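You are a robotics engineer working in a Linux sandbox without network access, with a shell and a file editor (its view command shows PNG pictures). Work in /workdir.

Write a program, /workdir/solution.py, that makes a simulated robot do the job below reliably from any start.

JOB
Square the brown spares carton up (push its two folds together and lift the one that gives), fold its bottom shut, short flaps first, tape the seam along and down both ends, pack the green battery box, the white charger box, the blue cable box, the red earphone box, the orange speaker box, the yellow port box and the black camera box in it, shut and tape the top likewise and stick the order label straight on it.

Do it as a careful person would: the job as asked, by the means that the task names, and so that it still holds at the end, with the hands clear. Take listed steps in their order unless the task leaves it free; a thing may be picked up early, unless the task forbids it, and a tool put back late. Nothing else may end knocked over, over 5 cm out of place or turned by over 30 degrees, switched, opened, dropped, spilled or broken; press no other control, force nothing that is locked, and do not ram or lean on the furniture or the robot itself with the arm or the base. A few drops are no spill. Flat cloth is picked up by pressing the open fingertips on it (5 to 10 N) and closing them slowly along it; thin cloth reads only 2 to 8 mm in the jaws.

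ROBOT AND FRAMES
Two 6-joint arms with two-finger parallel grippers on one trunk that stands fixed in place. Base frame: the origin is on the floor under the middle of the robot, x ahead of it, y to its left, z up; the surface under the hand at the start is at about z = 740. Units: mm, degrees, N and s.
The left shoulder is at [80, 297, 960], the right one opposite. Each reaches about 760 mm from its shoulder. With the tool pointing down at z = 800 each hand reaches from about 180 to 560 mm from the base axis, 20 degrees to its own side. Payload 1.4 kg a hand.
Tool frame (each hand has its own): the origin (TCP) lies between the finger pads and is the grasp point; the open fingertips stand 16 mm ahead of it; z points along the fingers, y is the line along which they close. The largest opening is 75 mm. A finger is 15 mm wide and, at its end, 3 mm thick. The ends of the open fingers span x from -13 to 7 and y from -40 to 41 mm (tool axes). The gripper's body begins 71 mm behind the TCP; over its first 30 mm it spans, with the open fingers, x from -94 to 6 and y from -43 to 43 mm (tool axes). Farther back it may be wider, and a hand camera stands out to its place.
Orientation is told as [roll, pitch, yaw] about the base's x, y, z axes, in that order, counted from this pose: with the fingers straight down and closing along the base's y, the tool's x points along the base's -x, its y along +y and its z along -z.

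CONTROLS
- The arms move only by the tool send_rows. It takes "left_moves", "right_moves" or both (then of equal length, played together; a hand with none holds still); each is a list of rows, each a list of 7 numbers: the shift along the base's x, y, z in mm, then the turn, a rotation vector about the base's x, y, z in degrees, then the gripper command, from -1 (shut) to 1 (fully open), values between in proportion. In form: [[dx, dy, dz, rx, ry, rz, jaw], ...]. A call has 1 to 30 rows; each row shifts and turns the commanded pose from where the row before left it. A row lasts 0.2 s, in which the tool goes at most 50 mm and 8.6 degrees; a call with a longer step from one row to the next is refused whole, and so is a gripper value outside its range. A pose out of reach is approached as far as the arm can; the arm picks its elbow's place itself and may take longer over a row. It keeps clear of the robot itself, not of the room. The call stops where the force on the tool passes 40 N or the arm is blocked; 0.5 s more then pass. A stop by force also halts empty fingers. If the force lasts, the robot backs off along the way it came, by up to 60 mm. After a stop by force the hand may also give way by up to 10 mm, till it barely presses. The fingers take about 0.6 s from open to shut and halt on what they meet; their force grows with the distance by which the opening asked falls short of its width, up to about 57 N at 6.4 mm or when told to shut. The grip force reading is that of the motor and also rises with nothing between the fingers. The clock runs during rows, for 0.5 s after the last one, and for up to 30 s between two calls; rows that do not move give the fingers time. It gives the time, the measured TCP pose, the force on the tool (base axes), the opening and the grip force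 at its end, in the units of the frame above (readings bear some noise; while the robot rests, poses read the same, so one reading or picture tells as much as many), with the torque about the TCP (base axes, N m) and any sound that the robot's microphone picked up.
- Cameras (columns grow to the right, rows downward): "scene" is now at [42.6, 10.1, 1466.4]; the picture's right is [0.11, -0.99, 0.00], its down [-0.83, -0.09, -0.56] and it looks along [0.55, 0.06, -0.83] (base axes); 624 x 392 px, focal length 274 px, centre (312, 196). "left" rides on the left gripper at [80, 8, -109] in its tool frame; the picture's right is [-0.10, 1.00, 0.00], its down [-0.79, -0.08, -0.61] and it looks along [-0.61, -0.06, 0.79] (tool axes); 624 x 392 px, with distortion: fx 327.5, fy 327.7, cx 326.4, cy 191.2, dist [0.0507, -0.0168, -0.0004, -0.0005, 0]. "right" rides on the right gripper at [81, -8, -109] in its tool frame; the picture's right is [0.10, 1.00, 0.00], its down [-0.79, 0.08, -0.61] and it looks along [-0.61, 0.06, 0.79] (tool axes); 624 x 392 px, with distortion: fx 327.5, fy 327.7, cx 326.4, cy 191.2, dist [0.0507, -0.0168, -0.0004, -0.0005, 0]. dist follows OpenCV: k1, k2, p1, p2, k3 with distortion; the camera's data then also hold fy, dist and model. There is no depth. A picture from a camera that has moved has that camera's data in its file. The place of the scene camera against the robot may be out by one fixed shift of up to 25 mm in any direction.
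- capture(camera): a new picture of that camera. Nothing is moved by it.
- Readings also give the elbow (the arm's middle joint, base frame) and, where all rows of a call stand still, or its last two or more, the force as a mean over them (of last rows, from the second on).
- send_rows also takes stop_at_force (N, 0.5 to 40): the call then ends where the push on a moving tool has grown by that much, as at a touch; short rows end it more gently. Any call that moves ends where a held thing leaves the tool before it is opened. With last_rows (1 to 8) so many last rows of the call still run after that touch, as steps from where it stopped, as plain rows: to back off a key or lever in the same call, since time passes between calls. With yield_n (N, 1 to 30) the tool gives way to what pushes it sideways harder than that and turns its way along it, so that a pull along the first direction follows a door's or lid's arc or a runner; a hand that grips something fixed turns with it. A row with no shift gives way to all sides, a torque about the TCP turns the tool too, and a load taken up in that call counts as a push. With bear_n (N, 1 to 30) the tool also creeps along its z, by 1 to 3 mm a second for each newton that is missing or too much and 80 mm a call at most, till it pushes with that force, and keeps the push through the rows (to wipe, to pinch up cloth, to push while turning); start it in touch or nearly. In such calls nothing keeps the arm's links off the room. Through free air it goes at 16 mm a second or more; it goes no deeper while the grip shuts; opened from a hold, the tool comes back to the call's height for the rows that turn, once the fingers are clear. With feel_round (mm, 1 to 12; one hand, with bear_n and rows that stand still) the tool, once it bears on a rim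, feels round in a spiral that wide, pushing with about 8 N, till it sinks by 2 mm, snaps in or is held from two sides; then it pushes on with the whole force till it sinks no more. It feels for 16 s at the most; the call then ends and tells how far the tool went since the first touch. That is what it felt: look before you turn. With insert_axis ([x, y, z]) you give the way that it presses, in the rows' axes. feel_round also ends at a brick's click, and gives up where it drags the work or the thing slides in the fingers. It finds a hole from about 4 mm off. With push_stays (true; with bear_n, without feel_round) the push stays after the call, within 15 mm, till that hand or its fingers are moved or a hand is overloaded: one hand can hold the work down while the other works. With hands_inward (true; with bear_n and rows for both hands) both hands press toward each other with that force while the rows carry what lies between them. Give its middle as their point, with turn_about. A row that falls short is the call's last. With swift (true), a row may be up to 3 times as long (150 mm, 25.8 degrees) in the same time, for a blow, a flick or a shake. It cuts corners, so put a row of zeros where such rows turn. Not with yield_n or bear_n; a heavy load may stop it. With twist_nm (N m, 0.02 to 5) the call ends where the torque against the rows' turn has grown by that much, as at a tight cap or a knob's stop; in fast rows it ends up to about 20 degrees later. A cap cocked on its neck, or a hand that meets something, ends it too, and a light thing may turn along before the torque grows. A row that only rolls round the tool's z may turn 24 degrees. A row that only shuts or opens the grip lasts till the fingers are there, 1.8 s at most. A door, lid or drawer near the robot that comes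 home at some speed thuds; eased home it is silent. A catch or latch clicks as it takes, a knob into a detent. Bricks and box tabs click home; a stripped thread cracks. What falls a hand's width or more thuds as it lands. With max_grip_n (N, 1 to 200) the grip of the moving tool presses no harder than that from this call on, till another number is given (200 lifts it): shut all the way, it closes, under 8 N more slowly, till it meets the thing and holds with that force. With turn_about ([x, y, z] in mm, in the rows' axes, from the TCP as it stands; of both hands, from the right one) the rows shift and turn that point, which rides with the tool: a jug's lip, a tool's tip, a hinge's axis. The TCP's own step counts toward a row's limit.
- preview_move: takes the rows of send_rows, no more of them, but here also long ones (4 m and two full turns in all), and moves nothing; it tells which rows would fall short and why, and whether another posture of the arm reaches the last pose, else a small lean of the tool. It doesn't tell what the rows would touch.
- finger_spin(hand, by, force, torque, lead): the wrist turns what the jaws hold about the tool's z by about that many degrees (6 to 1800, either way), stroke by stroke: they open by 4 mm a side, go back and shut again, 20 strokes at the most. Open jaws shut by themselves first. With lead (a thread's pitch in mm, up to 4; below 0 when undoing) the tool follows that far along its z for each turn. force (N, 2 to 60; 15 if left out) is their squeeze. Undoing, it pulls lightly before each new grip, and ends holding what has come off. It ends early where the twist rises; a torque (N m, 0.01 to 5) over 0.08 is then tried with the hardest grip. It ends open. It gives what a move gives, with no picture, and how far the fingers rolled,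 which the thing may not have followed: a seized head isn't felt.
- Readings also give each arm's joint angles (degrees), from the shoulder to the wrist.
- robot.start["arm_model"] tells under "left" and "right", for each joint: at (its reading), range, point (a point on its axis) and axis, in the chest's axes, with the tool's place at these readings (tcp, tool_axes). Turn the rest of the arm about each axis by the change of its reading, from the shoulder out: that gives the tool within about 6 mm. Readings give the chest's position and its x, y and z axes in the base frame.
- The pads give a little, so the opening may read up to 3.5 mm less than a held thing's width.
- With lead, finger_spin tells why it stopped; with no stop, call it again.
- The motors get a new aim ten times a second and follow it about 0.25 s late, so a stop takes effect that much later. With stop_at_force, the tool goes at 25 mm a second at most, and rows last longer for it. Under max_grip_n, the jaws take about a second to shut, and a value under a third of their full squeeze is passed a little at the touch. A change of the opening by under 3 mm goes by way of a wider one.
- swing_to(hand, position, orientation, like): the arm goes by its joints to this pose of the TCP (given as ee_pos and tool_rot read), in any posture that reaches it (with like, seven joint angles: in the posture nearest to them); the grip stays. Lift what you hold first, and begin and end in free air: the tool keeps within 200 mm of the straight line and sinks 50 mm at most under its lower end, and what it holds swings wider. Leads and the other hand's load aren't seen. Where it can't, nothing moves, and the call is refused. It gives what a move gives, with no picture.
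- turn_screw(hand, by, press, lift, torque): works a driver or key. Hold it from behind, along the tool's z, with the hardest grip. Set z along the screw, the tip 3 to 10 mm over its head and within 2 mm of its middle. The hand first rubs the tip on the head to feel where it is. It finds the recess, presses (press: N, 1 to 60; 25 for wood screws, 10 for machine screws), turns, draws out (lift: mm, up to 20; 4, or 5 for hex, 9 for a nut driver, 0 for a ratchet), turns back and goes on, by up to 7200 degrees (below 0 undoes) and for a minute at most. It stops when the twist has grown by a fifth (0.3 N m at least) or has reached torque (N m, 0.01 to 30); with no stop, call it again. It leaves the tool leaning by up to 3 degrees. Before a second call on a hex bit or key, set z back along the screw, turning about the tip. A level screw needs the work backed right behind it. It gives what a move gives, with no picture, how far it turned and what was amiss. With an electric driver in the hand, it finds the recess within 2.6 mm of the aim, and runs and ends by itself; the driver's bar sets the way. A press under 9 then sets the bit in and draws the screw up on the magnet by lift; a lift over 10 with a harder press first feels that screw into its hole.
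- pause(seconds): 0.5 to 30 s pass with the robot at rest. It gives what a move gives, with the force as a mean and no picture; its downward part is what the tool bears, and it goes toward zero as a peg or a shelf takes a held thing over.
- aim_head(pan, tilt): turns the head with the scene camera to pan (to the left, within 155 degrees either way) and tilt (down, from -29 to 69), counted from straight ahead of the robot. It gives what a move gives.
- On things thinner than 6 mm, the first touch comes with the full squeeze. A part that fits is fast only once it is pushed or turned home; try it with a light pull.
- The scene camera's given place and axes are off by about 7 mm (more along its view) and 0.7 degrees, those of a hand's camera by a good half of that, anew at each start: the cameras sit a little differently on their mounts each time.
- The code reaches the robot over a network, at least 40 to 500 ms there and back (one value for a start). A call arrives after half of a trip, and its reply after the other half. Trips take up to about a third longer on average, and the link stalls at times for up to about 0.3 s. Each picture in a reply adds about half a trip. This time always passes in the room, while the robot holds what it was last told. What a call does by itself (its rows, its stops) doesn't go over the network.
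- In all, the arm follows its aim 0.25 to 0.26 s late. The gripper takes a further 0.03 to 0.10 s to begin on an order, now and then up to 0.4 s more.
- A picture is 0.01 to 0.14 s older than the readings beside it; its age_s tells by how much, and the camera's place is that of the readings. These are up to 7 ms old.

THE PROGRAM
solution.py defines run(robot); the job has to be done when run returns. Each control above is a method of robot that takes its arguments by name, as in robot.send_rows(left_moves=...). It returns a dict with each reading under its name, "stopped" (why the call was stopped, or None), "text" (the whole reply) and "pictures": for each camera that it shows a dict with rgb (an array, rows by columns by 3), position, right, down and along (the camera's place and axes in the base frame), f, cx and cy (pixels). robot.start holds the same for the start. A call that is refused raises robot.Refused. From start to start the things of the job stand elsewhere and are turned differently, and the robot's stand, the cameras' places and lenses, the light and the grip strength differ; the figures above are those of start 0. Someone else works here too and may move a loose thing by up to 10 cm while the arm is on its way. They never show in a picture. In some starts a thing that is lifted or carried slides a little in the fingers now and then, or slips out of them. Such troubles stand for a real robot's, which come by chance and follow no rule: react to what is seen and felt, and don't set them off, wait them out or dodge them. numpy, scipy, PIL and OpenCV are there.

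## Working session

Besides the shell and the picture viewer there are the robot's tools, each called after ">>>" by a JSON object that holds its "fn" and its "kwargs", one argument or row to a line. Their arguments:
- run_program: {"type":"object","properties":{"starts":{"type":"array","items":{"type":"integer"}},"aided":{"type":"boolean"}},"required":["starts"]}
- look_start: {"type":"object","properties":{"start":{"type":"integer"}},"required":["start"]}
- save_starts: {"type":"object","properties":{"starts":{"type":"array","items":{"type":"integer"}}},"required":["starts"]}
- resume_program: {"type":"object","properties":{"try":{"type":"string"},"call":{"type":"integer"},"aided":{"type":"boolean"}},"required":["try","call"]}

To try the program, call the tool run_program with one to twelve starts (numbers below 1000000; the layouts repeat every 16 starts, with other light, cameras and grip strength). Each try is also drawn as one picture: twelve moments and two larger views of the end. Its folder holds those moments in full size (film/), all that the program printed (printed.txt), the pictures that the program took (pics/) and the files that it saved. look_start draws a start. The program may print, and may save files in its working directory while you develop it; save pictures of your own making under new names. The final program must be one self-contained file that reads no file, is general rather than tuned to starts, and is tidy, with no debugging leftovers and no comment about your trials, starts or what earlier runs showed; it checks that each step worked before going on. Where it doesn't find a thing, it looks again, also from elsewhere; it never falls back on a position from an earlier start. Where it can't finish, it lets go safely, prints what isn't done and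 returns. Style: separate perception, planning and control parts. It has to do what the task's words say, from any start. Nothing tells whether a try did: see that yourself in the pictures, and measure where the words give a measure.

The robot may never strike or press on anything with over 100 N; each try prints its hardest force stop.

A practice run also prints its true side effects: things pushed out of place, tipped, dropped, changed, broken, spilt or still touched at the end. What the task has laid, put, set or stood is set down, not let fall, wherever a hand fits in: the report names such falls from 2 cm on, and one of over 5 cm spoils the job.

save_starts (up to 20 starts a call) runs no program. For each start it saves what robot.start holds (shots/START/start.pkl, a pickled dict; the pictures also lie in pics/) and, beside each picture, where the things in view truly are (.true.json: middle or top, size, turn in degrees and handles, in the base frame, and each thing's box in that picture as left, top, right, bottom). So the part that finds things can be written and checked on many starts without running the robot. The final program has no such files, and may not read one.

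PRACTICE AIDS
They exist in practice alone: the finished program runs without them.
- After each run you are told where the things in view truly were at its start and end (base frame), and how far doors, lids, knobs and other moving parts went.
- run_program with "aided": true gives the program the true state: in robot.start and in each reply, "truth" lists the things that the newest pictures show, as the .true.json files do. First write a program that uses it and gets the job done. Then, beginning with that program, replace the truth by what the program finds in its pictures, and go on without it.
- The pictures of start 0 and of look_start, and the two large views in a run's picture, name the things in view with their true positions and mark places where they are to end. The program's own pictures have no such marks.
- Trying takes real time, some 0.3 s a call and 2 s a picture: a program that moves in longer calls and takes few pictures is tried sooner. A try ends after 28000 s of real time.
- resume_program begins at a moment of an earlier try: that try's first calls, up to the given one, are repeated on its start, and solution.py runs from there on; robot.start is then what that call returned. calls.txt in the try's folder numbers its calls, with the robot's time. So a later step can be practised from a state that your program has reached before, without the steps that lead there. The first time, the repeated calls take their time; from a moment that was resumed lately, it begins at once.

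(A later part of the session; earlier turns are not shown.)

```bash
cd /workdir && wc -l p/*.py && cat p/a_geometry.py p/b_robot.py
```

```text
   180 p/a_geometry.py
   184 p/b_robot.py
   194 p/c_things.py
   270 p/d_see.py
   233 p/e_find.py
   217 p/f_moves.py
   431 p/g_plan.py
   184 p/h_control.py
   670 p/i_job.py
  2563 total
"""Pack a spares order: square the carton, tape its bottom, pack seven boxes, tape its top and label it.

The parts, in order: geometry, models of the robot and the things, perception, planning, control and
the steps of the job.  Units are mm, degrees and N; poses are in the base frame unless said otherwise.
"""
import contextlib
import copy
import itertools
import math
from functools import cached_property, lru_cache, partial

import cv2
import numpy as np
from numpy.lib.stride_tricks import sliding_window_view
from scipy.spatial.distance import cdist
from scipy.spatial.transform import Rotation

# ======================================================================================================
# Geometry
# ======================================================================================================

UP = np.array([0.0, 0.0, 1.0])
TOOL_DOWN = np.diag([-1.0, 1.0, -1.0])
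CUBE = np.array(list(itertools.product((-1.0, 1.0), repeat=3)))
LATTICE = np.array(list(itertools.product(np.linspace(-1, 1, 5), np.linspace(-1, 1, 4), (-1, 1))))
TABLE = 740.0
SIDE = {"left": 1, "right": -1}
HANDS = tuple(SIDE)
OTHER = dict(zip(HANDS, HANDS[::-1]))


class Failed(Exception):
    """A step that cannot be carried through."""


def vec(*values):
    return np.array(values, float)


def unit(v):
    v = np.asarray(v, float)
    return v / np.linalg.norm(v, axis=-1, keepdims=True)


def sin(degrees):
    return math.sin(math.radians(degrees))


def cos(degrees):
    return math.cos(math.radians(degrees))


def atan2(y, x):
    return math.degrees(math.atan2(y, x))


def wrap(degrees, period=360.0):
    return (degrees + period / 2) % period - period / 2


def rot_x(a):
    return np.array([[1, 0, 0], [0, cos(a), -sin(a)], [0, sin(a), cos(a)]])


def rot_y(a):
    return np.array([[cos(a), 0, sin(a)], [0, 1, 0], [-sin(a), 0, cos(a)]])


def rot_z(a):
    return np.array([[cos(a), -sin(a), 0], [sin(a), cos(a), 0], [0, 0, 1]])


def from_rotvec(degrees):
    return cv2.Rodrigues(np.radians(np.asarray(degrees, float)))[0]


def to_rotvec(R):
    return np.degrees(Rotation.from_matrix(R).as_rotvec())


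def from_rpy(roll, pitch, yaw):
    """Tool axes for an orientation as the robot tells it."""
    return rot_z(yaw) @ rot_y(pitch) @ rot_x(roll) @ TOOL_DOWN


def axes_along(z, x):
    """Axes with the given z, and with x as near as can be to the given one."""
    z = unit(z)
    x = unit(np.asarray(x, float) - z * np.dot(x, z))
    return np.column_stack([x, np.cross(z, x), z])


class Pose:
    """A rigid frame with origin p and axes R.  Calling it maps points out of the frame."""

    def __init__(self, p=(0, 0, 0), R=None):
        self.p = np.array(p, float)
        self.R = np.eye(3) if R is None else np.array(R, float)

    def __matmul__(self, other):
        return Pose(self.p + self.R @ other.p, self.R @ other.R)

    def __call__(self, points):
        return np.asarray(points, float) @ self.R.T + self.p

    @property
    def yaw(self):
        return atan2(self.R[1, 0], self.R[0, 0])

    def inv(self):
        return Pose(-self.R.T @ self.p, self.R.T)

    def shifted(self, by):
        return Pose(self.p + by, self.R)

    def moved(self, dx, dy, turn):
        """Slid over the table and turned about its own origin."""
        return Pose(self.p + (dx, dy, 0), rot_z(turn) @ self.R)

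    def toward(self, other, share):
        turn = to_rotvec(other.R @ self.R.T)
        return Pose(self.p + share * (other.p - self.p), from_rotvec(share * turn) @ self.R)

    def gap(self, other):
        """Distance and angle to another pose."""
        trace = np.trace(other.R @ self.R.T)
        return np.linalg.norm(other.p - self.p), math.degrees(math.acos(min(1.0, max(-1.0, (trace - 1) / 2))))


def level(x, y, z, yaw=0.0):
    return Pose((x, y, z), rot_z(yaw))


class Block:
    """A cuboid round the origin of its pose."""

    def __init__(self, pose, size):
        self.pose, self.size = pose, np.asarray(size, float)

    @property
    def corners(self):
        return self.pose(CUBE * self.size / 2)

    @property
    def balls(self):
        """Points all over it, as balls of no size."""
        return np.c_[self.pose(LATTICE * self.size / 2), np.zeros(len(LATTICE))]


def span(frame, x, y, z):
    """The block that fills the given ranges of a frame."""
    low, high = np.array([x, y, z], float).T
    return Block(frame @ Pose((low + high) / 2), np.abs(high - low))


def carried(pose, balls):
    """Balls (rows of x, y, z, radius) mapped out of a frame."""
    return np.column_stack([pose(balls[:, :3]), balls[:, 3]])


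class Solids:
    """Blocks to measure distances to."""

    def __init__(self, blocks):
        self.axes = np.array([block.pose.R.T for block in blocks]).reshape(-1, 3, 3)
        self.centres = np.array([block.pose.p @ block.pose.R for block in blocks]).reshape(-1, 3, 1)
        self.halves = np.array([block.size / 2 for block in blocks]).reshape(-1, 3, 1)

    def clearance(self, balls):
        """The least room between the balls and the blocks."""
        beyond = np.abs(self.axes @ balls[:, :3].T - self.centres) - self.halves
        distance = np.sqrt((np.maximum(beyond, 0) ** 2).sum(1)) + np.minimum(beyond.max(1), 0)
        return (distance - balls[:, 3]).min(initial=np.inf)


def between(a, b):
    """The least room between two sets of balls."""
    return (cdist(a[:, :3], b[:, :3]) - a[:, None, 3] - b[:, 3]).min(initial=np.inf)


# ======================================================================================================
# Models of the robot
# ======================================================================================================

TIP = vec(-3, 0, 16)
EYE = vec(80, 0, -109)
FINGER_BALLS = 56
OPEN = 75.0
GUARD = np.array([(x, y, -80, 22) for x in (-88, 0) for y in (-43, 43)], float)  # kept clear of its body by the robot itself
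LASH = vec(0.14, 0.02, 0.02, 0.05, 0.2, 0.1)


def finger_corners(jaw, side):
    inner = side * jaw / 2
    outer, root = inner + side * 3, inner + side * 25
    return np.array([(5, inner, 16), (5, outer, 16), (-11, inner, 16), (-11, outer, 16), (7, root, -50),
                     (-30, root, -50), (7, root, -70), (-50, root, -70), (-90, inner, -70), (7, inner, -70)], float)


@lru_cache(maxsize=None)
def hand_balls(jaw):
    """Balls that outline a hand with its camera, in its tool frame.  The first FINGER_BALLS outline the fingers."""
    fingers = []
    body = [((-44, 0, -110, 29), (-44, 0, -166, 31), 3), ((20, 0, -95, 8), (80, 0, -118, 20), 4),
            ((-84, -18, -100, 13), (-84, 18, -100, 13), 3)]
    for side in (-1, 1):
        c = np.c_[finger_corners(jaw, side), np.zeros(10)]
        fingers += [(c[1], c[4], 8), (c[3], c[5], 8), (c[2], c[8], 12)]
        body += [((-91, side * 34, -80, 10), (1, side * 34, -80, 10), 7), (c[6], c[7], 5)]
    return np.vstack([np.linspace(*row) for row in fingers + body])


def slack(q, lead):
    """How far the links lag behind their motors, by play and by weight; lead tells which way each joint last moved."""
    pitch = q[1] + q[2] + q[3] - 180
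    return LASH * lead + vec(0, 0, 0, 0.5 * sin(pitch), 0.2 * cos(pitch) * sin(q[4] - 90), 0)


class Errors:
    """How an arm and its camera truly lie against what the readings tell.

    The values are the joints' offsets (6), a shift of the whole arm (3) and the camera's slip on its mount (6).
    """

    SPREAD = vec(0.7, 0.4, 0.4, 2.5, 2.5, 2.5, 6, 6, 1, 4, 4, 5, 0.3, 0.3, 0.3)

    def __init__(self, values=np.zeros(15)):
        self.offset, self.shift = values[:6], values[6:9]
        self.slip = Pose(values[9:12], from_rotvec(values[12:]))


class Kinematics:
    """The six joints of one arm, with their angles as the motors count them."""

    LOW = vec(-148, -88, 2, -88, 2, -118)
    HIGH = vec(173, 118, 175, 88, 178, 118)
    UPPER, FORE, FORE_BEND, WRIST = 264.0, math.hypot(245, 60), atan2(60, 245), 74.0
    TCP = vec(44.0, 0.0, 166.3)
    ALONG_LINKS = np.vstack([np.linspace((1, 0, 0, 0), (0, 1, 0, 0), 7), np.linspace((0, 0, 1, 0), (0, 0, 0, 1), 3)])

    def __init__(self, hand, errors=Errors()):
        self.side, self.offset = SIDE[hand], errors.offset
        self.base = vec(60.0, 300.0 * self.side, 960.0) + errors.shift

    def chain(self, q):
        """A point on each joint's axis, these axes, and the tool pose."""
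        q = q + self.offset
        turn = rot_z(-self.side * q[0])
        shoulder = self.base + turn[:, 0] * 20
        elbow = shoulder + turn @ rot_y(q[1])[:, 2] * self.UPPER
        wrist = elbow + turn @ rot_y(q[1] + q[2] - self.FORE_BEND)[:, 2] * self.FORE
        pitched = turn @ rot_y(q[1] + q[2] + q[3] - 180)
        knuckle = wrist - pitched[:, 2] * self.WRIST
        R = pitched @ rot_x(self.side * (q[4] - 90)) @ rot_z(self.side * q[5]) @ TOOL_DOWN
        points = [self.base, shoulder, elbow, wrist, knuckle, knuckle]
        axes = [-self.side * UP, *[turn[:, 1]] * 3, self.side * pitched[:, 0], -self.side * R[:, 2]]
        return np.array(points), np.array(axes), Pose(knuckle + R @ self.TCP, R)

    def forward(self, q):
        return self.chain(q)[2]

    def inverse(self, pose):
        """The joint angles for a tool pose.  For one that is a little too far, the arm is stretched; beyond that, None."""
        knuckle = pose.p - pose.R @ self.TCP - self.base
        heading = atan2(knuckle[1], knuckle[0])
        M = rot_z(-heading) @ pose.R @ TOOL_DOWN
        pitch = atan2(M[0, 2], M[2, 2])
        swing = atan2(-M[1, 2], math.hypot(M[0, 2], M[2, 2]))
        out = math.hypot(knuckle[0], knuckle[1]) - 20 + self.WRIST * sin(pitch)
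        up = knuckle[2] + self.WRIST * cos(pitch)
        bend = (out ** 2 + up ** 2 - self.UPPER ** 2 - self.FORE ** 2) / (2 * self.UPPER * self.FORE)
        if not -1 < bend < 1.09:
            return None
        bend = math.degrees(math.acos(min(bend, cos(6))))
        shoulder = atan2(out, up) - atan2(self.FORE * sin(bend), self.UPPER + self.FORE * cos(bend))
        elbow = bend + self.FORE_BEND
        return vec(-self.side * heading, shoulder, elbow, wrap(pitch + 180 - shoulder - elbow),
                   90 + self.side * swing, self.side * atan2(M[1, 0], M[1, 1])) - self.offset

    def margin(self, q):
        """How many degrees the joints have left, or how many mm the arm's reach."""
        if q is None:
            return -90.0
        return min((q - self.LOW).min(), (self.HIGH - q).min(), (self.UPPER + self.FORE) * (1 - cos((q[2] - self.FORE_BEND) / 2)) - 1)

    def balls(self, q, jaw):
        """Balls that outline the hand, the forearm and the wrist."""
        points, axes, tool = self.chain(q)
        elbow, wrist, knuckle = points[2:5]
        ends = np.array([(*elbow, 40), (*wrist, 40), (*wrist, 30), (*(knuckle + 60 * self.side * axes[4]), 30)])
        return np.vstack([carried(tool, hand_balls(round(jaw))), self.ALONG_LINKS @ ends])

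    def parts(self, q, jaw):
        """Convex bodies that take in all of the arm that may hide something from a camera."""
        points, axes, tool = self.chain(q)
        shoulder, elbow, wrist, knuckle = points[1:5]
        links = ((shoulder, elbow, 45), (elbow, wrist, 45), (wrist, knuckle + 60 * self.side * axes[4], 32))
        hand = (((-100, 12), (-46, 46), (-112, -70)), ((-76, -12), (-32, 32), (-198, -90)), ((0, 98), (-24, 24), (-135, -90)))
        return ([tool(finger_corners(jaw + 4, side) * (1.1, 1, 1) - (0, 2 * side, 0)) for side in (-1, 1)]
                + [span(tool, *ranges).corners for ranges in hand] + [np.vstack([a + CUBE * r, b + CUBE * r]) for a, b, r in links])


class Load:
    """What a hand holds, in its tool frame."""

    def __init__(self, weight=0.0, centre=TIP, blocks=()):
        self.weight, self.centre, self.blocks = weight, centre, blocks
        self.balls = np.vstack([np.zeros((0, 4))] + [block.balls for block in blocks])


class Aim:
    """Where a hand is to be, how far open, and with what force it is to push at which point of its tool frame."""

    def __init__(self, pose, jaw=0.0, push=(0, 0, 0), at=TIP):
        self.pose, self.jaw, self.push, self.at = pose, jaw, np.array(push, float), at

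    def toward(self, other, share):
        blend = [a + share * (b - a) for a, b in ((self.jaw, other.jaw), (self.push, other.push), (self.at, other.at))]
        return Aim(self.pose.toward(other.pose, share), *blend)

    def shifted(self, by):
        return Aim(self.pose.shifted(by), self.jaw, at=self.at)

    def opened(self, jaw):
        return Aim(self.pose, jaw, self.push, self.at)

    def pushing(self, push):
        return Aim(self.pose, self.jaw, push, self.at)


def touch(point, R, push=(0, 0, 0), jaw=0.0, finger=0):
    """The aim with axes R that has the middle between the fingertips, or one of them (-1 or 1), at a point."""
    at = TIP + (0, finger * jaw / 2, 0)
    return Aim(Pose(point - R @ at, R), jaw, push, at)


class ArmModel:
    """An arm as it truly is, with its soft joints and what it holds."""

    STIFFNESS = vec(80, 80, 80, 10, 10, 10)
    FLEX = vec(0, 0, 0, 1, 1, 1)

    def __init__(self, hand):
        self.hand, self.errors, self.kin, self.load = hand, Errors(), Kinematics(hand), Load()

    def levers(self, q, at):
        """The torque (N m) on each joint for a newton along each axis at a point of the tool."""
        points, axes, tool = self.kin.chain(q)
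        return np.cross(axes, tool(at) - points) / 1000

    def burden(self, q):
        return self.levers(q, self.load.centre) @ UP * self.load.weight

    def give(self, q, aim):
        """By how many degrees the joints give way to an aim's push and the load."""
        if not self.load.weight and not aim.push.any():
            return np.zeros(6)
        torque = self.levers(q, aim.at) @ aim.push + self.burden(q)
        return np.degrees(torque / self.STIFFNESS) + self.FLEX * torque

    def balls(self, q, jaw):
        return np.vstack([self.kin.balls(q, jaw), carried(self.kin.forward(q), self.load.balls)])
```

```bash
cd /workdir && cat p/c_things.py p/d_see.py
```

```text
# ======================================================================================================
# Models of the things
# ======================================================================================================

class Carton:
    """A tube of four walls with four flaps at either end.

    Its frame sits in the middle of the tube, with x along the long walls and z along the tube.  The flap
    angles (0 straight on, 90 shut) are those of the +z end and then of the -z end, each in the order
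    +x, -x (short flaps), +y, -y (long flaps).  The corner angle is 90 once the tube is square.
    """

    LONG, WIDE, HIGH, CARD, FLAP, SLOT = 240.0, 170.0, 101.0, 3.5, 85.0, 7.0
    LID, FLAT = (HIGH + CARD) / 2, 2.2

    def __init__(self, pose, corner=90.0, flaps=np.zeros(8)):
        self.pose, self.corner, self.flaps = pose, corner, np.array(flaps, float)

    @classmethod
    def lying(cls, ground, corner, flaps=np.zeros(8)):
        """On one long wall, whose middle is at the frame ground, with the tube along that frame's x."""
        middle = (0, -cls.WIDE / 2 * cos(corner), cls.CARD + cls.WIDE / 2 * sin(corner))
        return cls(ground @ Pose(middle, axes_along((1, 0, 0), (0, 1, 0))), corner, flaps)

    @property
    def ground(self):
        """The frame under the long wall on which it lies."""
        middle = self.across((0, self.WIDE / 2 * cos(self.corner), 0))
        return level(*middle[:2], TABLE, self.across.yaw)

    @property
    def across(self):
        """The level frame in its middle, with y along the long walls and to the left."""
        return level(*self.pose.p, 20 + wrap(self.pose.yaw + 70, 180))

    @property
    def lid(self):
        """The level frame on its upper end as that would be when shut, with x along the seam and to the right."""
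        return self.across.moved(0, 0, -90).shifted(UP * self.LID)

    @property
    def stands(self):
        """Whether it is on one of its ends."""
        return abs(self.pose.R[2, 2]) > 0.5

    @property
    def askew(self):
        """Whether its long walls are far from facing the robot."""
        return abs(self.across.yaw) > 28

    @property
    def upper(self):
        """Which of the flaps are those of its upper end."""
        return slice(0, 4) if self.pose.R[2, 2] > 0 else slice(4, 8)

    def at(self, pose):
        return Carton(pose, self.corner, self.flaps)

    def folded(self, *upper):
        carton = self.at(self.pose)
        carton.flaps[self.upper] = upper
        return carton

    def on_table(self):
        return self.at(self.pose.shifted(UP * (TABLE - np.vstack(self.parts())[:, 2].min())))

    def panels(self):
        """The four walls and then the eight flaps."""
        across = vec(-cos(self.corner), sin(self.corner), 0) * self.WIDE / 2
        along = vec(self.LONG / 2, 0, 0)
        short, long = (self.WIDE, self.HIGH / 2 - self.CARD), (self.LONG, self.HIGH / 2)
        sides = [(along, 90 - self.corner, *short), (-along, 270 - self.corner, *short), (across, 90, *long), (-across, -90, *long)]
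        walls, flaps = [], [None] * 8
        for k, (middle, outward, width, hinge) in enumerate(sides):
            wall = self.pose @ Pose(middle, rot_z(outward))
            walls.append(Block(wall @ Pose((self.CARD / 2, 0, 0)), (self.CARD, width, 2 * hinge)))
            for index, end in ((k, 1), (k + 4, -1)):
                bend = rot_y(-end * self.flaps[index])
                centre = (self.CARD / 2, 0, end * hinge) + bend[:, 2] * end * self.FLAP / 2
                flaps[index] = Block(wall @ Pose(centre, bend), (self.CARD, width - self.SLOT, self.FLAP))
        return walls + flaps

    def parts(self):
        return [panel.corners for panel in self.panels()]

    def creases(self):
        """The ends of the creases and slots that show on the upper side of the flat carton."""
        panels = self.panels()
        short, long = panels[0], panels[2]
        lines = [wall.pose(wall.size / 2 * [(1, -0.95, end), (1, 0.95, end)]) for wall in (short, long) for end in (-1, 1)]
        return lines + [short.pose(short.size / 2 * [(1, 1, 0.1 * end), (1, 1, 2.7 * end)]) for end in (-1, 1)]


class Box(Block):
    """One of the boxes to be packed, with x along its long side."""

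    SIZES = {"green": (72, 54, 18), "white": (62, 46, 34), "blue": (76, 40, 24), "red": (58, 52, 28),
             "orange": (56, 44, 26), "yellow": (52, 42, 20), "black": (48, 38, 22)}

    def __init__(self, name, pose, size=None):
        super().__init__(pose, self.SIZES[name] if size is None else size)
        self.name = name

    def at(self, pose):
        return Box(self.name, pose, self.size)

    @property
    def top(self):
        return self.pose.p + UP * self.size[2] / 2


class Gun:
    """The tape gun.  Lying on its side, its x runs from the handle to the roller and its z is up."""

    LYING, HANDLE, WEIGHT = 29.0, 24.0, 4.1
    ROLLER, MASS_CENTRE = vec(140, -57, 0), vec(15, -10, -4)

    @staticmethod
    def blocks(pose):
        """The handle, the roll and the head."""
        return [span(pose, (-155, -27), (-30, -6), (-14, 14)), span(pose, (-21, 87), (-49, 59), (-29, 27)),
                span(pose, (70, 165), (-72, -20), (-29, 29))]

    @classmethod
    def parts(cls, pose):
        """The coloured parts: the handle and the roll."""
        roll = [(33 + 54 * cos(a), 5 + 54 * sin(a), z) for a in range(0, 360, 15) for z in (-24, 24)]
        return [cls.blocks(pose)[0].corners, pose(roll)]


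class Label:
    """The order label, with x along it, from the end that stands out of its feeder."""

    SIZE, FEEDER_HIGH = vec(114, 76, 0.4), 75.0

    @classmethod
    def parts(cls, pose):
        return [Block(pose, cls.SIZE).corners]

    @classmethod
    def feeder(cls, pose):
        return span(pose, (-35, 90), (-62, 62), (-cls.FEEDER_HIGH, -1))


class World:
    """What is known of the work place.  The table's frame is on its top, the board's under the middle of its foot.

    The boxes that are packed are placed in the frame of the carton's lid.
    """

    TABLE_SIZE = vec(650, 1000, 24)
    PLATE = span(Pose(), (-100, 166), (-400, 400), (775, 876))

    def __init__(self):
        self.table = self.board = self.gun = self.feeder = self.carton = None
        self.boxes, self.packed = {}, {}

    @classmethod
    def top(cls, table):
        return Block(table.shifted(-UP * cls.TABLE_SIZE[2] / 2), cls.TABLE_SIZE)

    @classmethod
    def tiles(cls, table):
        """The room in which boxes may lie on the table, in small parts."""
        xs, ys = (np.linspace(-size / 2, size / 2, 7) for size in cls.TABLE_SIZE[:2])
        return [span(table, x, y, (0, 35)).corners for x in zip(xs, xs[1:]) for y in zip(ys, ys[1:])]

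    def on_table(self, points):
        """How far points keep from the table's edge."""
        return (self.TABLE_SIZE[:2] / 2 - np.abs(self.table.inv()(points)[..., :2])).min()

    @staticmethod
    def leaflet(board, high=300):
        return span(board @ Pose(R=rot_y(36)), (0, 4), (-210, 210), (0, high))

    def room(self):
        """All that stands fast, but for the table: the robot's plate, post and shoulders, the walls and the cupboard."""
        blocks = [self.PLATE, span(Pose(), (-100, -28), (-37, 37), (860, 1500))]
        blocks += [span(Pose(Kinematics(hand).base), (-50, 48), (-50, 50), (-85, 55)) for hand in HANDS]
        if self.table is not None:
            blocks += [span(self.table, (-900, 900), (-900, -505), (-700, 1500)), span(self.table, (-150, 900), (520, 1500), (-700, 70)),
                       span(self.table, (-150, 900), (720, 1500), (0, 220)), self.leaflet(self.board)]
        return blocks

    def obstacles(self, *but):
        """Everything that a hand has to keep clear of, but for the things named."""
        groups = {name: [box] for name, box in self.boxes.items()}
        groups["table"] = [span(Pose(), (0, 1200), (-900, 900), (0, TABLE))] if self.table is None else [self.top(self.table)]
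        groups["gun"] = [] if self.gun is None else Gun.blocks(self.gun)
        groups["feeder"] = [] if self.feeder is None else [Label.feeder(self.feeder)]
        groups["carton"] = [] if self.carton is None else self.carton.panels()
        return self.room() + [block for name, blocks in groups.items() if name not in but for block in blocks]


# ======================================================================================================
# Perception: pictures, and fitting models to them
# ======================================================================================================

class Camera:
    """A picture with its lens and its place (x right, y down, z along the view)."""

    def __init__(self, picture):
        self.rgb = picture["rgb"].astype(np.float32)
        self.K = np.array([[picture["f"], 0, picture["cx"] - 0.5], [0, picture.get("fy", picture["f"]), picture["cy"] - 0.5], [0, 0, 1]])
        self.dist = np.array(picture.get("dist", np.zeros(5)), float)
        self.pose = Pose(picture["position"], axes_along(picture["along"], picture["right"]))
        self.tint = np.zeros(3)
        self.free = np.ones(self.rgb.shape[:2], np.float32)

    @cached_property
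    def raw_colour(self):
        r, g, b = np.log(cv2.GaussianBlur(self.rgb, (0, 0), 0.7) + 3).transpose(2, 0, 1)
        return np.dstack([r - g, b - g, (r + g + b) / 3])

    @property
    def colour(self):
        """Redness, blueness and brightness of each pixel, as logarithms, counted from the table's."""
        return self.raw_colour - self.tint.astype(np.float32)

    def ideal(self, points, pose=None):
        """Points as a pinhole of focal length one would show them."""
        local = (pose or self.pose).inv()(points)
        return local[..., :2] / np.maximum(local[..., 2:], 1.0)

    def project(self, points, pose=None):
        xy = self.ideal(points, pose)
        r2 = np.minimum((xy ** 2).sum(-1, keepdims=True), 2.5)
        slant = self.dist[[3, 2]]
        xy = xy * (1 + self.dist[0] * r2 + self.dist[1] * r2 ** 2 + 2 * (xy @ slant)[..., None]) + r2 * slant
        return xy * self.K[[0, 1], [0, 1]] + self.K[:2, 2]

    def cast(self, points, height):
        """Where the lines of sight through points meet a level plane."""
        rays = points - self.pose.p
        return self.pose.p + rays * (height - self.pose.p[2]) / np.minimum(rays[..., 2:], -1.0)

    def silhouette(self, parts, rim=0):
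        """A mask of what convex parts in front of the camera take up, with a rim of so many pixels."""
        mask = np.zeros_like(self.free)
        for part in parts:
            if self.pose.inv()(part)[:, 2].min() > 20:
                hull = cv2.convexHull(np.clip(self.project(part), -3000, 3000).round().astype(np.int32))
                cv2.fillConvexPoly(mask, hull, 1)
                cv2.polylines(mask, [hull], True, 1, 2 * rim + 1)
        return mask

    def without(self, parts, rim=2):
        """The same picture, with what convex parts hide left out."""
        camera = copy.copy(self)
        camera.free = self.free * (1 - self.silhouette(parts, rim))
        return camera

    def colours_at(self, points):
        """The unbalanced colours of those of a grid of points that are in view."""
        pixels = self.project(points)
        return sample(self.raw_colour, pixels)[sample(self.free, pixels) > 0.9]


def sample(image, pixels):
    pixels = pixels.astype(np.float32)
    return cv2.remap(image, pixels[..., 0], pixels[..., 1], cv2.INTER_LINEAR)


def ramp(values, zero, one):
    return np.clip((values - zero) / (one - zero), 0, 1).astype(np.float32)


def grid(x, y, z, count=30):
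    return np.dstack(np.meshgrid(np.linspace(*x, count), np.linspace(*y, count), [z]))


# Each of the following tells, from 0 to 1, how much each pixel of a picture looks like something.

CARD_COLOUR = vec(0.16, -0.18, -0.3)
HUES = {"red": 7, "blue": 122, "green": 200, "yellow": 275}
TAPE_HUE = 310


def filled(camera, image, width):
    """With gaps closed that are narrower than so many mm at the table's distance."""
    size = 2 * int(np.clip(width * camera.K[0, 0] / (camera.pose.p[2] - TABLE) / 2, 1, 50)) + 1
    return cv2.morphologyEx(image, cv2.MORPH_CLOSE, np.ones((size, size), np.uint8))


def like_card(camera):
    red, blue, _ = cv2.split(camera.colour)
    return ramp(red - blue, 0.1, 0.27) * ramp(red + 0.35 * blue, 0.0, 0.05) * ramp(blue + 0.3 * red, 0.0, -0.05)


def like_table(camera):
    red, blue, bright = cv2.split(camera.colour)
    return ramp(np.abs(red + 0.15 * blue), 0.04, 0.015) * ramp(np.abs(blue + 0.02), 0.1, 0.06) * ramp(bright, -0.9, -0.6)


def like_paper(camera):
    red, blue, bright = cv2.split(camera.colour)
    return filled(camera, ramp(np.abs(red), 0.12, 0.07) * ramp(blue, 0.035, 0.085) * ramp(bright, -0.65, -0.35), 30)


def like_hue(camera, hue):
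    red, blue, _ = cv2.split(camera.colour)
    along, across = red * cos(hue) + blue * sin(hue), blue * cos(hue) - red * sin(hue)
    weakest = 0.3 if 260 < hue < 330 else 0.14
    return ramp(along, weakest, weakest + 0.16) * ramp(np.abs(across) - 0.2 * along, 0.09, 0.03)


def like_gun(camera):
    return filled(camera, np.maximum(like_hue(camera, 0), like_hue(camera, TAPE_HUE)), 12)


def like_orange(camera):
    """Card is as red only where it is much darker."""
    red, blue, bright = cv2.split(camera.colour)
    return ramp(red + 0.25 * np.clip(bright, -0.8, 0), 0.15, 0.23) * ramp(blue + 0.2 * red, 0.0, -0.08)


def like_black(camera):
    """Darker than what is round it.  From near by it also shows bluer than a shadow."""
    red, blue, bright = cv2.split(camera.colour)
    dark = ramp(np.minimum(filled(camera, bright, 80), 0.1) - bright, 0.2, 0.5)
    least = np.interp(camera.pose.p[2] - TABLE, (450, 700), (0.02, -0.35))
    return dark * ramp(np.abs(red), 0.2, 0.13) * ramp(blue, least, least + 0.06) * ramp(blue, 0.45, 0.35)


def like_box(camera, box):
    """With its print and its bar code filled in."""
    if box.name == "white":
        return like_paper(camera)
    like = {"orange": like_orange, "black": like_black}.get(box.name) or partial(like_hue, hue=HUES[box.name])
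    steepness = abs(unit(camera.pose.p - box.pose.p)[2])
    return filled(camera, like(camera) * camera.free, 28 * steepness)


def search(camera, likeness, model, pose, reach, turns, step):
    """Slide and turn a model until its outline best covers what looks like it.

    model(pose) gives convex parts.  Returns the score (1 at best) and the pose.
    """
    height = pose.p[2]
    outlines = [[camera.cast(part, height)[:, :2] - pose.p[:2] for part in model(pose.moved(0, 0, turn))] for turn in turns]
    rim = 4
    half = int(max(np.abs(part).max() for parts in outlines for part in parts) / step) + rim + 1
    slide = int(reach / step)
    line = np.arange(-half - slide, half + slide + 1) * step
    pixels = camera.project(pose.p + np.dstack([*np.meshgrid(line, line), np.zeros((len(line),) * 2)]))
    evidence = sample((2 * likeness - 1) * camera.free, pixels)
    best = (-np.inf, pose)
    for turn, parts in zip(turns, outlines):
        inside = np.zeros((2 * half + 1,) * 2, np.uint8)
        for part in parts:
            cv2.fillConvexPoly(inside, cv2.convexHull(np.int32((part / step + half) * 16)), 1, shift=4)
        around = cv2.dilate(inside, cv2.getStructuringElement(cv2.MORPH_ELLIPSE, (2 * rim + 1,) * 2)) - inside
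        template = 0.7 * inside / inside.sum() - 0.3 * around / around.sum()
        _, score, _, at = cv2.minMaxLoc(cv2.matchTemplate(evidence, template.astype(np.float32), cv2.TM_CCORR))
        if score > best[0]:
            best = (score, pose.moved((at[0] - slide) * step, (at[1] - slide) * step, turn))
    return best


class Outline:
    """Points along a model's outline in one picture, each paired with the nearest matching border there."""

    def __init__(self, camera, likeness, parts, reach):
        self.camera = camera
        corners = np.vstack(parts)
        ends, share = self.rim_points(camera, parts)
        points = corners[ends[:, 0]] + share[:, None] * (corners[ends[:, 1]] - corners[ends[:, 0]])
        pixels = camera.project(points)
        along = unit(camera.project(points + 0.01 * (corners[ends[:, 1]] - corners[ends[:, 0]])) - pixels)
        normals = along[:, ::-1] * (1, -1)
        shift, shown, found = self.borders(camera, likeness, pixels, normals, reach)
        self.shown = shown.sum()
        self.ends, self.share, self.normals = ends[found], share[found, None], normals[found]
        self.targets = (pixels + normals * shift[:, None])[found]

    @staticmethod
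    def rim_points(camera, parts):
        """Pairs of corners, and shares of the way between them, that lie on the outline of all parts together."""
        flat = camera.ideal(np.vstack(parts)) * camera.K[0, 0]
        firsts = np.cumsum([0] + [len(part) for part in parts])
        hulls = [a + cv2.convexHull(flat[a:b].astype(np.float32), returnPoints=False)[:, 0] for a, b in zip(firsts, firsts[1:])]
        edges = np.vstack([np.c_[hull, np.roll(hull, -1)] for hull in hulls])
        runs = flat[edges[:, 1]] - flat[edges[:, 0]]
        outward = unit(runs + 1e-9)[:, ::-1] * (1, -1)
        spacing = np.clip(np.ptp(flat, axis=0).max() / 50, 2, 12)
        counts = np.minimum(np.linalg.norm(runs, axis=1) // spacing, 80).astype(int)
        edge = np.repeat(np.arange(len(edges)), counts)
        share = np.concatenate([(np.arange(n) + 0.5) / max(n, 1) for n in counts])
        beside = flat[edges[edge, 0]] + share[:, None] * runs[edge] + 0.5 * outward[edge]
        beyond = beside @ outward.T - (flat[edges[:, 0]] * outward).sum(1)
        clear = (np.maximum.reduceat(beyond, np.cumsum([0] + [len(hull) for hull in hulls[:-1]]), axis=1) > 0.4).all(1)
        return edges[edge[clear]], share[clear]

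    @staticmethod
    def borders(camera, likeness, pixels, normals, reach):
        """How far out along each normal the border lies, whether that place is in view, and whether one was found."""
        if not len(pixels):
            return np.zeros(0), np.zeros(0, bool), np.zeros(0, bool)
        out = np.arange(-2 * reach - 7, 2 * reach + 8) / 2
        probes = pixels[:, None] + normals[:, None] * out[:, None]
        free = sliding_window_view(sample(camera.free, probes), 15, axis=1).min(-1) > 0.9
        drop = sliding_window_view(sample(likeness, probes), 15, axis=1) @ np.sign(7 - np.arange(15)) / 7 * free
        best = (drop - 0.15 * np.abs(out[7:-7]) / reach).argmax(1)
        rows = np.arange(len(best))
        rgb = sample(camera.rgb, probes)[rows[:, None], best[:, None] + np.arange(2, 13)]
        contrast = rgb[:, :1] - rgb[:, -1:]
        inside = np.clip(((rgb - rgb[:, -1:]) * contrast).sum(-1) / ((contrast ** 2).sum(-1) + 1e-6), 0, 1)
        return out[best + 7] + (inside.sum(1) - 5.5) / 2, free[:, 2 * reach], drop[rows, best] > 0.35

    def misses(self, corners, pose=None):
        """By how many pixels the outline of a model with these corners misses the borders."""
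        a, b = corners[self.ends[:, 0]], corners[self.ends[:, 1]]
        return ((self.camera.project(a + self.share * (b - a), pose) - self.targets) * self.normals).sum(1)


class Creases(Outline):
    """Points along lines, each paired with the nearest dark crease in the picture."""

    @staticmethod
    def rim_points(camera, parts):
        share = np.linspace(0.03, 0.97, 16)
        return np.repeat(np.arange(2 * len(parts)).reshape(-1, 2), len(share), axis=0), np.tile(share, len(parts))

    @staticmethod
    def borders(camera, likeness, pixels, normals, reach):
        out = np.arange(-4 * reach - 24, 4 * reach + 25) / 4
        probes = pixels[:, None] + normals[:, None] * out[:, None]
        along = normals[:, None, ::-1] * (1, -1)
        bright = np.mean([sample(camera.raw_colour, probes + k * along)[..., 2] for k in (-4, -2, 0, 2, 4)], axis=0)
        shown = (sample(likeness * camera.free, probes) > 0.5).mean(1) > 0.85
        dip = sliding_window_view(bright, 49, axis=1) @ -(np.cos(np.linspace(-np.pi, np.pi, 49)) + 1 / 49) / 12
        best = dip.argmax(1)
        return out[best + 24], shown, shown & (dip.max(1) > 0.025) & (best > 0) & (best < 8 * reach)


def refine(misses, x, spread, scale):
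    """Robust least squares for values x that are expected within about their spread of zero."""
    for _ in range(2):
        now = misses(x)
        slopes = np.array([(misses(x + nudge * 1e-3) - now) * 1e3 for nudge in np.diag(spread)])
        weights = 0.25 / (scale ** 2 + now ** 2)
        x = x - spread * np.linalg.solve((slopes * weights) @ slopes.T + np.eye(len(x)), slopes @ (weights * now) + x / spread)
    return x


def fit(cameras, likeness, model, spread, reaches=(8, 4, 3, 2)):
    """Fit the values x of model(x), a list of convex parts, to pictures.

    Returns x and the share of the visible outline that lies on a border of the wanted colour.
    """
    spread = np.array(spread, float)
    x = np.zeros(len(spread))
    maps = [likeness(camera) for camera in cameras]
    for reach in reaches:
        outlines = [Outline(camera, seen, model(x), reach) for camera, seen in zip(cameras, maps)]

        def misses(values):
            corners = np.vstack(model(values))
            return np.concatenate([outline.misses(corners) for outline in outlines])

        x = refine(misses, x, spread, max(reach / 4, 0.6))
    return x, (np.abs(misses(x)) < 1.5).sum() / max(sum(outline.shown for outline in outlines), 10)
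```

```bash
cd /workdir && cat p/e_find.py
```

```text
# ======================================================================================================
# Perception: finding the things, and calibration
# ======================================================================================================

def settle(cameras, likeness, model, pose):
    """Refine where a thing lies on its level.  Returns the pose and how well its outline fits."""
    x, quality = fit(cameras, likeness, lambda x: model(pose.moved(*x)), (15, 15, 10))
    return pose.moved(*x), quality


def table_tint(camera):
    """The table's colour: the commonest pale one in front of the robot."""
    colours = camera.colours_at(grid((350, 700), (-480, 350), TABLE, 80))
    colours = colours[(np.abs(colours[:, 0] - colours[:, 1] - 0.15) < 0.2) & (colours[:, 2] > np.median(colours[:, 2]) - 0.4)]
    near = np.abs(colours[::20, None, :2] - colours[:, :2]).max(-1) < 0.025
    return np.median(colours[near[near.sum(1).argmax()]], axis=0)


def tint_round(camera, ground):
    """The table's colour, as it shows round the flat carton."""
    band = ground(grid((-180, 180), (-340, 170), 0, 80))
    return np.median(camera.without(flat_parts(ground)).colours_at(band), axis=0)


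def card_tint(cameras, ground):
    """What the table's colour must be for one camera, judged by its pictures of the flat carton."""
    patch = ground(grid((-100, 100), (-250, 80), 10))
    return np.median(np.vstack([camera.colours_at(patch) for camera in cameras]), axis=0) - CARD_COLOUR


def flat_parts(ground):
    return Carton.lying(ground, Carton.FLAT).parts()


def find_flat_carton(camera):
    """The frame under the long wall on which the flat carton lies, or None."""
    score, ground = search(camera, like_card(camera), flat_parts, level(450, 0, TABLE), 280, range(-40, 41, 4), 6)
    ground, quality = settle([camera], like_card, flat_parts, ground)
    return ground if score > 0.5 and quality > 0.5 else None


def find_carton(cameras, guesses, reach):
    """The opened carton, which is looked for in the first picture and fitted to all of them; or None."""
    maps = [like_card(camera) for camera in cameras]

    def searched(guess):
        parts = [guess.pose.inv()(part) for part in guess.parts()]
        score, pose = search(cameras[0], maps[0], lambda pose: [pose(part) for part in parts], guess.pose, reach, range(-30, 31, 6), 6)
        return score, guess.at(pose)

    def card_covered(carton):
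        return sum((camera.silhouette(carton.parts()) * camera.free * (3 * seen - 2)).sum() for camera, seen in zip(cameras, maps))
    likely = sorted(map(searched, guesses), key=lambda found: -found[0])[:3]
    quality, carton = max((fit_carton(cameras, guess) for _, guess in likely), key=lambda found: card_covered(found[1]))
    trace("carton", len(cameras), likely[0][0], quality, carton)
    return carton if quality > 0.35 else None


def fit_carton(cameras, carton):
    """Refine the carton's place, its corner and the flaps that stand up.  Returns how well it fits, and the carton."""
    standing, upper = carton.stands, carton.flaps[carton.upper]

    def varied(x):
        other = Carton(carton.pose.moved(*x[:3]), max(carton.corner + x[3], Carton.FLAT), carton.flaps)
        rise = Carton.WIDE / 2 * (sin(other.corner) - sin(carton.corner))
        return other.folded(*(upper + x[4:] * (upper < 60))) if standing else other.at(other.pose.shifted(UP * rise))
    x, quality = fit(cameras, like_card, lambda x: varied(x).parts(), (15, 15, 8, 10, 4, 4, 4, 4)[:8 if standing else 4], (14, 10, 7, 4, 3))
    return quality, varied(x)


def find_table(camera, ground):
    def parts(table):
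        return [World.top(table).corners]
    seen = np.maximum(cv2.medianBlur(like_table(camera), 5), camera.silhouette(flat_parts(ground)))
    _, table = search(camera, np.maximum(seen, 0.3), parts, level(*ground.p + (130, -90, 0)), 150, [0], 10)
    x, _ = fit([camera], like_table, lambda x: parts(table.moved(*x)), (30, 30, 1), (20, 12, 8, 4, 3))
    return table.moved(*x)


def find_board(camera, table):
    """The foot of the leaflet's board.  Only what shows against the table tells it from the wall."""
    def parts(board):
        return [World.leaflet(board, 110).corners]
    paper = like_paper(camera) * camera.silhouette([World.top(table).corners])
    seen = np.maximum(paper, np.minimum(filled(camera, paper, 130), like_card(camera)))
    _, board = search(camera, seen, parts, table.moved(60, 0, 0), 160, range(-21, 22, 3), 6)
    x, _ = fit([camera], lambda _: seen, lambda x: parts(board.moved(*x)), (40, 15, 5), (24, 12, 6, 3))
    return board.moved(*x)


def find_gun(cameras, near, reach, turns):
    score, gun = max((search(camera, like_gun(camera), Gun.parts, near, reach, turns, 4) for camera in cameras), key=lambda found: found[0])
    gun, quality = settle(cameras, like_gun, Gun.parts, gun)
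    trace("gun", len(cameras), score, quality, gun)
    return gun if score > 0.25 and quality > 0.4 else None


def find_label(camera, near, reach, turns):
    score, label = search(camera, like_paper(camera), Label.parts, near, reach, turns, 3)
    label, quality = settle([camera], like_paper, Label.parts, label)
    trace("label", score, quality, label)
    return label if score > 0.45 and quality > 0.4 else None


def find_box(camera, box, reach):
    """A box that lies within reach of where it is thought to be.  Returns a score (1 at best) and the box in its place."""
    def parts(pose):
        return [box.at(pose).corners]
    seen, pose = like_box(camera, box), box.pose
    if reach > 40:
        pose = search(camera, seen, parts, pose, reach, range(0, 180, 30), 4)[1]
    score, pose = search(camera, seen, parts, Pose(pose.p, box.pose.R), 10 if reach > 40 else reach, range(-90, 90, 5), 1.5)
    x, _ = fit([camera], lambda _: seen, lambda x: parts(pose.moved(*x)), (3, 3, 4), (4, 3, 2))
    return score, box.at(pose.moved(*x))


def find_boxes(camera, world, names):
    """Those of the named boxes that show on the table."""
    known = [World.leaflet(world.board).corners, Label.feeder(world.feeder).corners, *Label.parts(world.feeder), *world.carton.parts(),
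             *Gun.parts(world.gun), Gun.blocks(world.gun)[2].corners]
    camera = camera.without(known)
    camera.free *= camera.silhouette(World.tiles(world.table), 1)
    found = [find_box(camera, Box(name, world.table.shifted(UP * Box.SIZES[name][2] / 2)), 500) for name in names]
    trace("boxes", *found)
    return {box.name: box for score, box in found if score > 0.5}


def find_packed(camera, lid, box):
    """A box that lies anywhere on its level in the open carton, whose walls tint the light; or None."""
    inside = span(lid, (-Carton.LONG / 2, Carton.LONG / 2), (-Carton.WIDE / 2, Carton.WIDE / 2), (-Carton.HIGH, -40))
    camera.free *= camera.silhouette([inside.corners])
    camera.tint = np.median(camera.raw_colour[camera.free > 0], axis=0) - CARD_COLOUR
    score, box = find_box(camera, box, 200)
    trace("packed", (score, box), lid.inv()(box.pose.p))
    return box if score > 0.4 else None


def tape_share(camera, lid, start, end):
    """How much of a line in the lid's frame shows tape, which is redder than the card beside it, or else glossy."""
    points = np.linspace(start, end, 40) + np.outer((-52, -44, -6, 0, 6, 44, 52), (0, 1, 0))[:, None]
    colours = sample(camera.colour, camera.project(lid(points)))
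    red, blue, bright = (colours[2:5].mean(0) - colours[[0, 1, 5, 6]].mean(0)).T
    return (red + 0.3 * np.abs(blue) + 0.15 * np.maximum(bright, 0) > 0.045).mean()


def fingertip_pixels(cameras, expected):
    """Where the fingertips show in a hand's pictures: the tops of what stays dark in all of them."""
    bright = np.sort([camera.raw_colour[..., 2] for camera in cameras], axis=0)[-2:].mean(0)
    tips = []
    for u, v in expected.round().astype(int):
        patch = np.exp(cv2.resize(bright[v - 30:v + 40, u - 35:u + 35], None, fx=4, fy=4, interpolation=cv2.INTER_CUBIC))
        dark = patch < (np.percentile(patch, 2) + np.median(patch[:60])) / 2
        _, labels, stats, _ = cv2.connectedComponentsWithStats(dark.astype(np.uint8))
        finger = 1 + stats[1:, cv2.CC_STAT_AREA].argmax()
        top = stats[finger, cv2.CC_STAT_TOP]
        middle = np.nonzero(labels[top:top + 12] == finger)[1].mean() + 0.5
        tips.append((u - 35.5 + middle / 4, v - 30.5 + top / 4))
    return np.array(tips)


class Calibration:
    """Works out the errors of both arms and all cameras from pictures of the flat carton and the table.

    shots holds for each hand its pictures, each with place(errors), which tells where it was taken from.
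    """

    SPREAD = np.r_[30, 30, 3, 30, 30, 1, 10, 10, 12, 0.5, 0.5, 0.5, Errors.SPREAD, Errors.SPREAD]
    SLOTS = {"left": slice(12, 27), "right": slice(27, 42)}
    TIP_WEIGHT = 60

    def __init__(self, scene, shots, ground, table):
        self.cameras = [scene] + [shot for hand in HANDS for shot in shots[hand]]
        self.first = ground, table, scene.pose
        self.shots = shots
        self.tips = {hand: fingertip_pixels(shots[hand], shots[hand][0].fingertips(Errors())) for hand in HANDS}
        self.x = np.zeros(len(self.SPREAD))
        self.quality = self.solve()

    def unpack(self, x):
        """The flat carton's frame, the table's, the scene camera's, and the errors of each arm."""
        ground, table, scene = self.first
        return (ground.moved(*x[:3]), table.moved(*x[3:6]), scene @ Pose(x[6:9], from_rotvec(x[9:12])),
                {hand: Errors(x[slot]) for hand, slot in self.SLOTS.items()})

    def layout(self, x):
        ground, table, scene, errors = self.unpack(x)
        carton = Carton.lying(ground, Carton.FLAT)
        places = [scene] + [shot.place(errors[hand]) for hand in HANDS for shot in self.shots[hand]]
        return {"carton": carton.parts(), "creases": carton.creases(), "table": [World.top(table).corners]}, places, errors

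    def solve(self):
        maps = [like_card(camera) for camera in self.cameras]
        for reach in (50, 35, 22, 14, 8, 5, 4):
            models, places, _ = self.layout(self.x)
            outlines = []
            for index, camera in enumerate(self.cameras):
                camera.pose = places[index]
                outlines.append((index, "carton", Outline(camera, maps[index], models["carton"], reach if index else 4)))
                if index == 0:
                    outlines.append((index, "table", Outline(camera, like_table(camera), models["table"], min(reach, 6))))
                elif reach < 10:
                    outlines.append((index, "creases", Creases(camera, maps[index], models["creases"], reach)))
            self.x = refine(partial(self.misses, outlines), self.x, self.SPREAD, max(reach / 5, 1.5))
        return (np.abs(self.misses(outlines, self.x)) < 2).mean()

    def misses(self, outlines, x):
        models, places, errors = self.layout(x)
        corners = {name: np.vstack(parts) for name, parts in models.items()}
        tips = [(self.shots[hand][0].fingertips(errors[hand]) - self.tips[hand]).ravel() / 2 for hand in HANDS]
        return np.concatenate([outline.misses(corners[name], places[index]) for index, name, outline in outlines] + tips * self.TIP_WEIGHT)


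class HandShot(Camera):
    """A picture from a hand's camera, with the posture in which it was taken."""

    def __init__(self, picture, hand, mount, lead, jaw):
        super().__init__(picture)
        self.hand, self.mount, self.jaw = hand, mount, jaw
        tool = self.pose @ mount.inv()
        motors = Kinematics(hand).inverse(tool)
        if motors is None:
            raise Failed(f"the {hand} arm is stretched too far to tell its posture")
        self.joints = motors - slack(motors, lead)
        self.free = 1 - self.silhouette([tool(finger_corners(jaw, side)) for side in (-1, 1)], 18)
        self.free[315:] = 0

    def place(self, errors):
        return Kinematics(self.hand, errors).forward(self.joints) @ self.mount @ errors.slip

    def fingertips(self, errors):
        return self.project(np.array([(5, side * (self.jaw / 2 + 2.4), 16) for side in (-1, 1)]), self.mount @ errors.slip)
```

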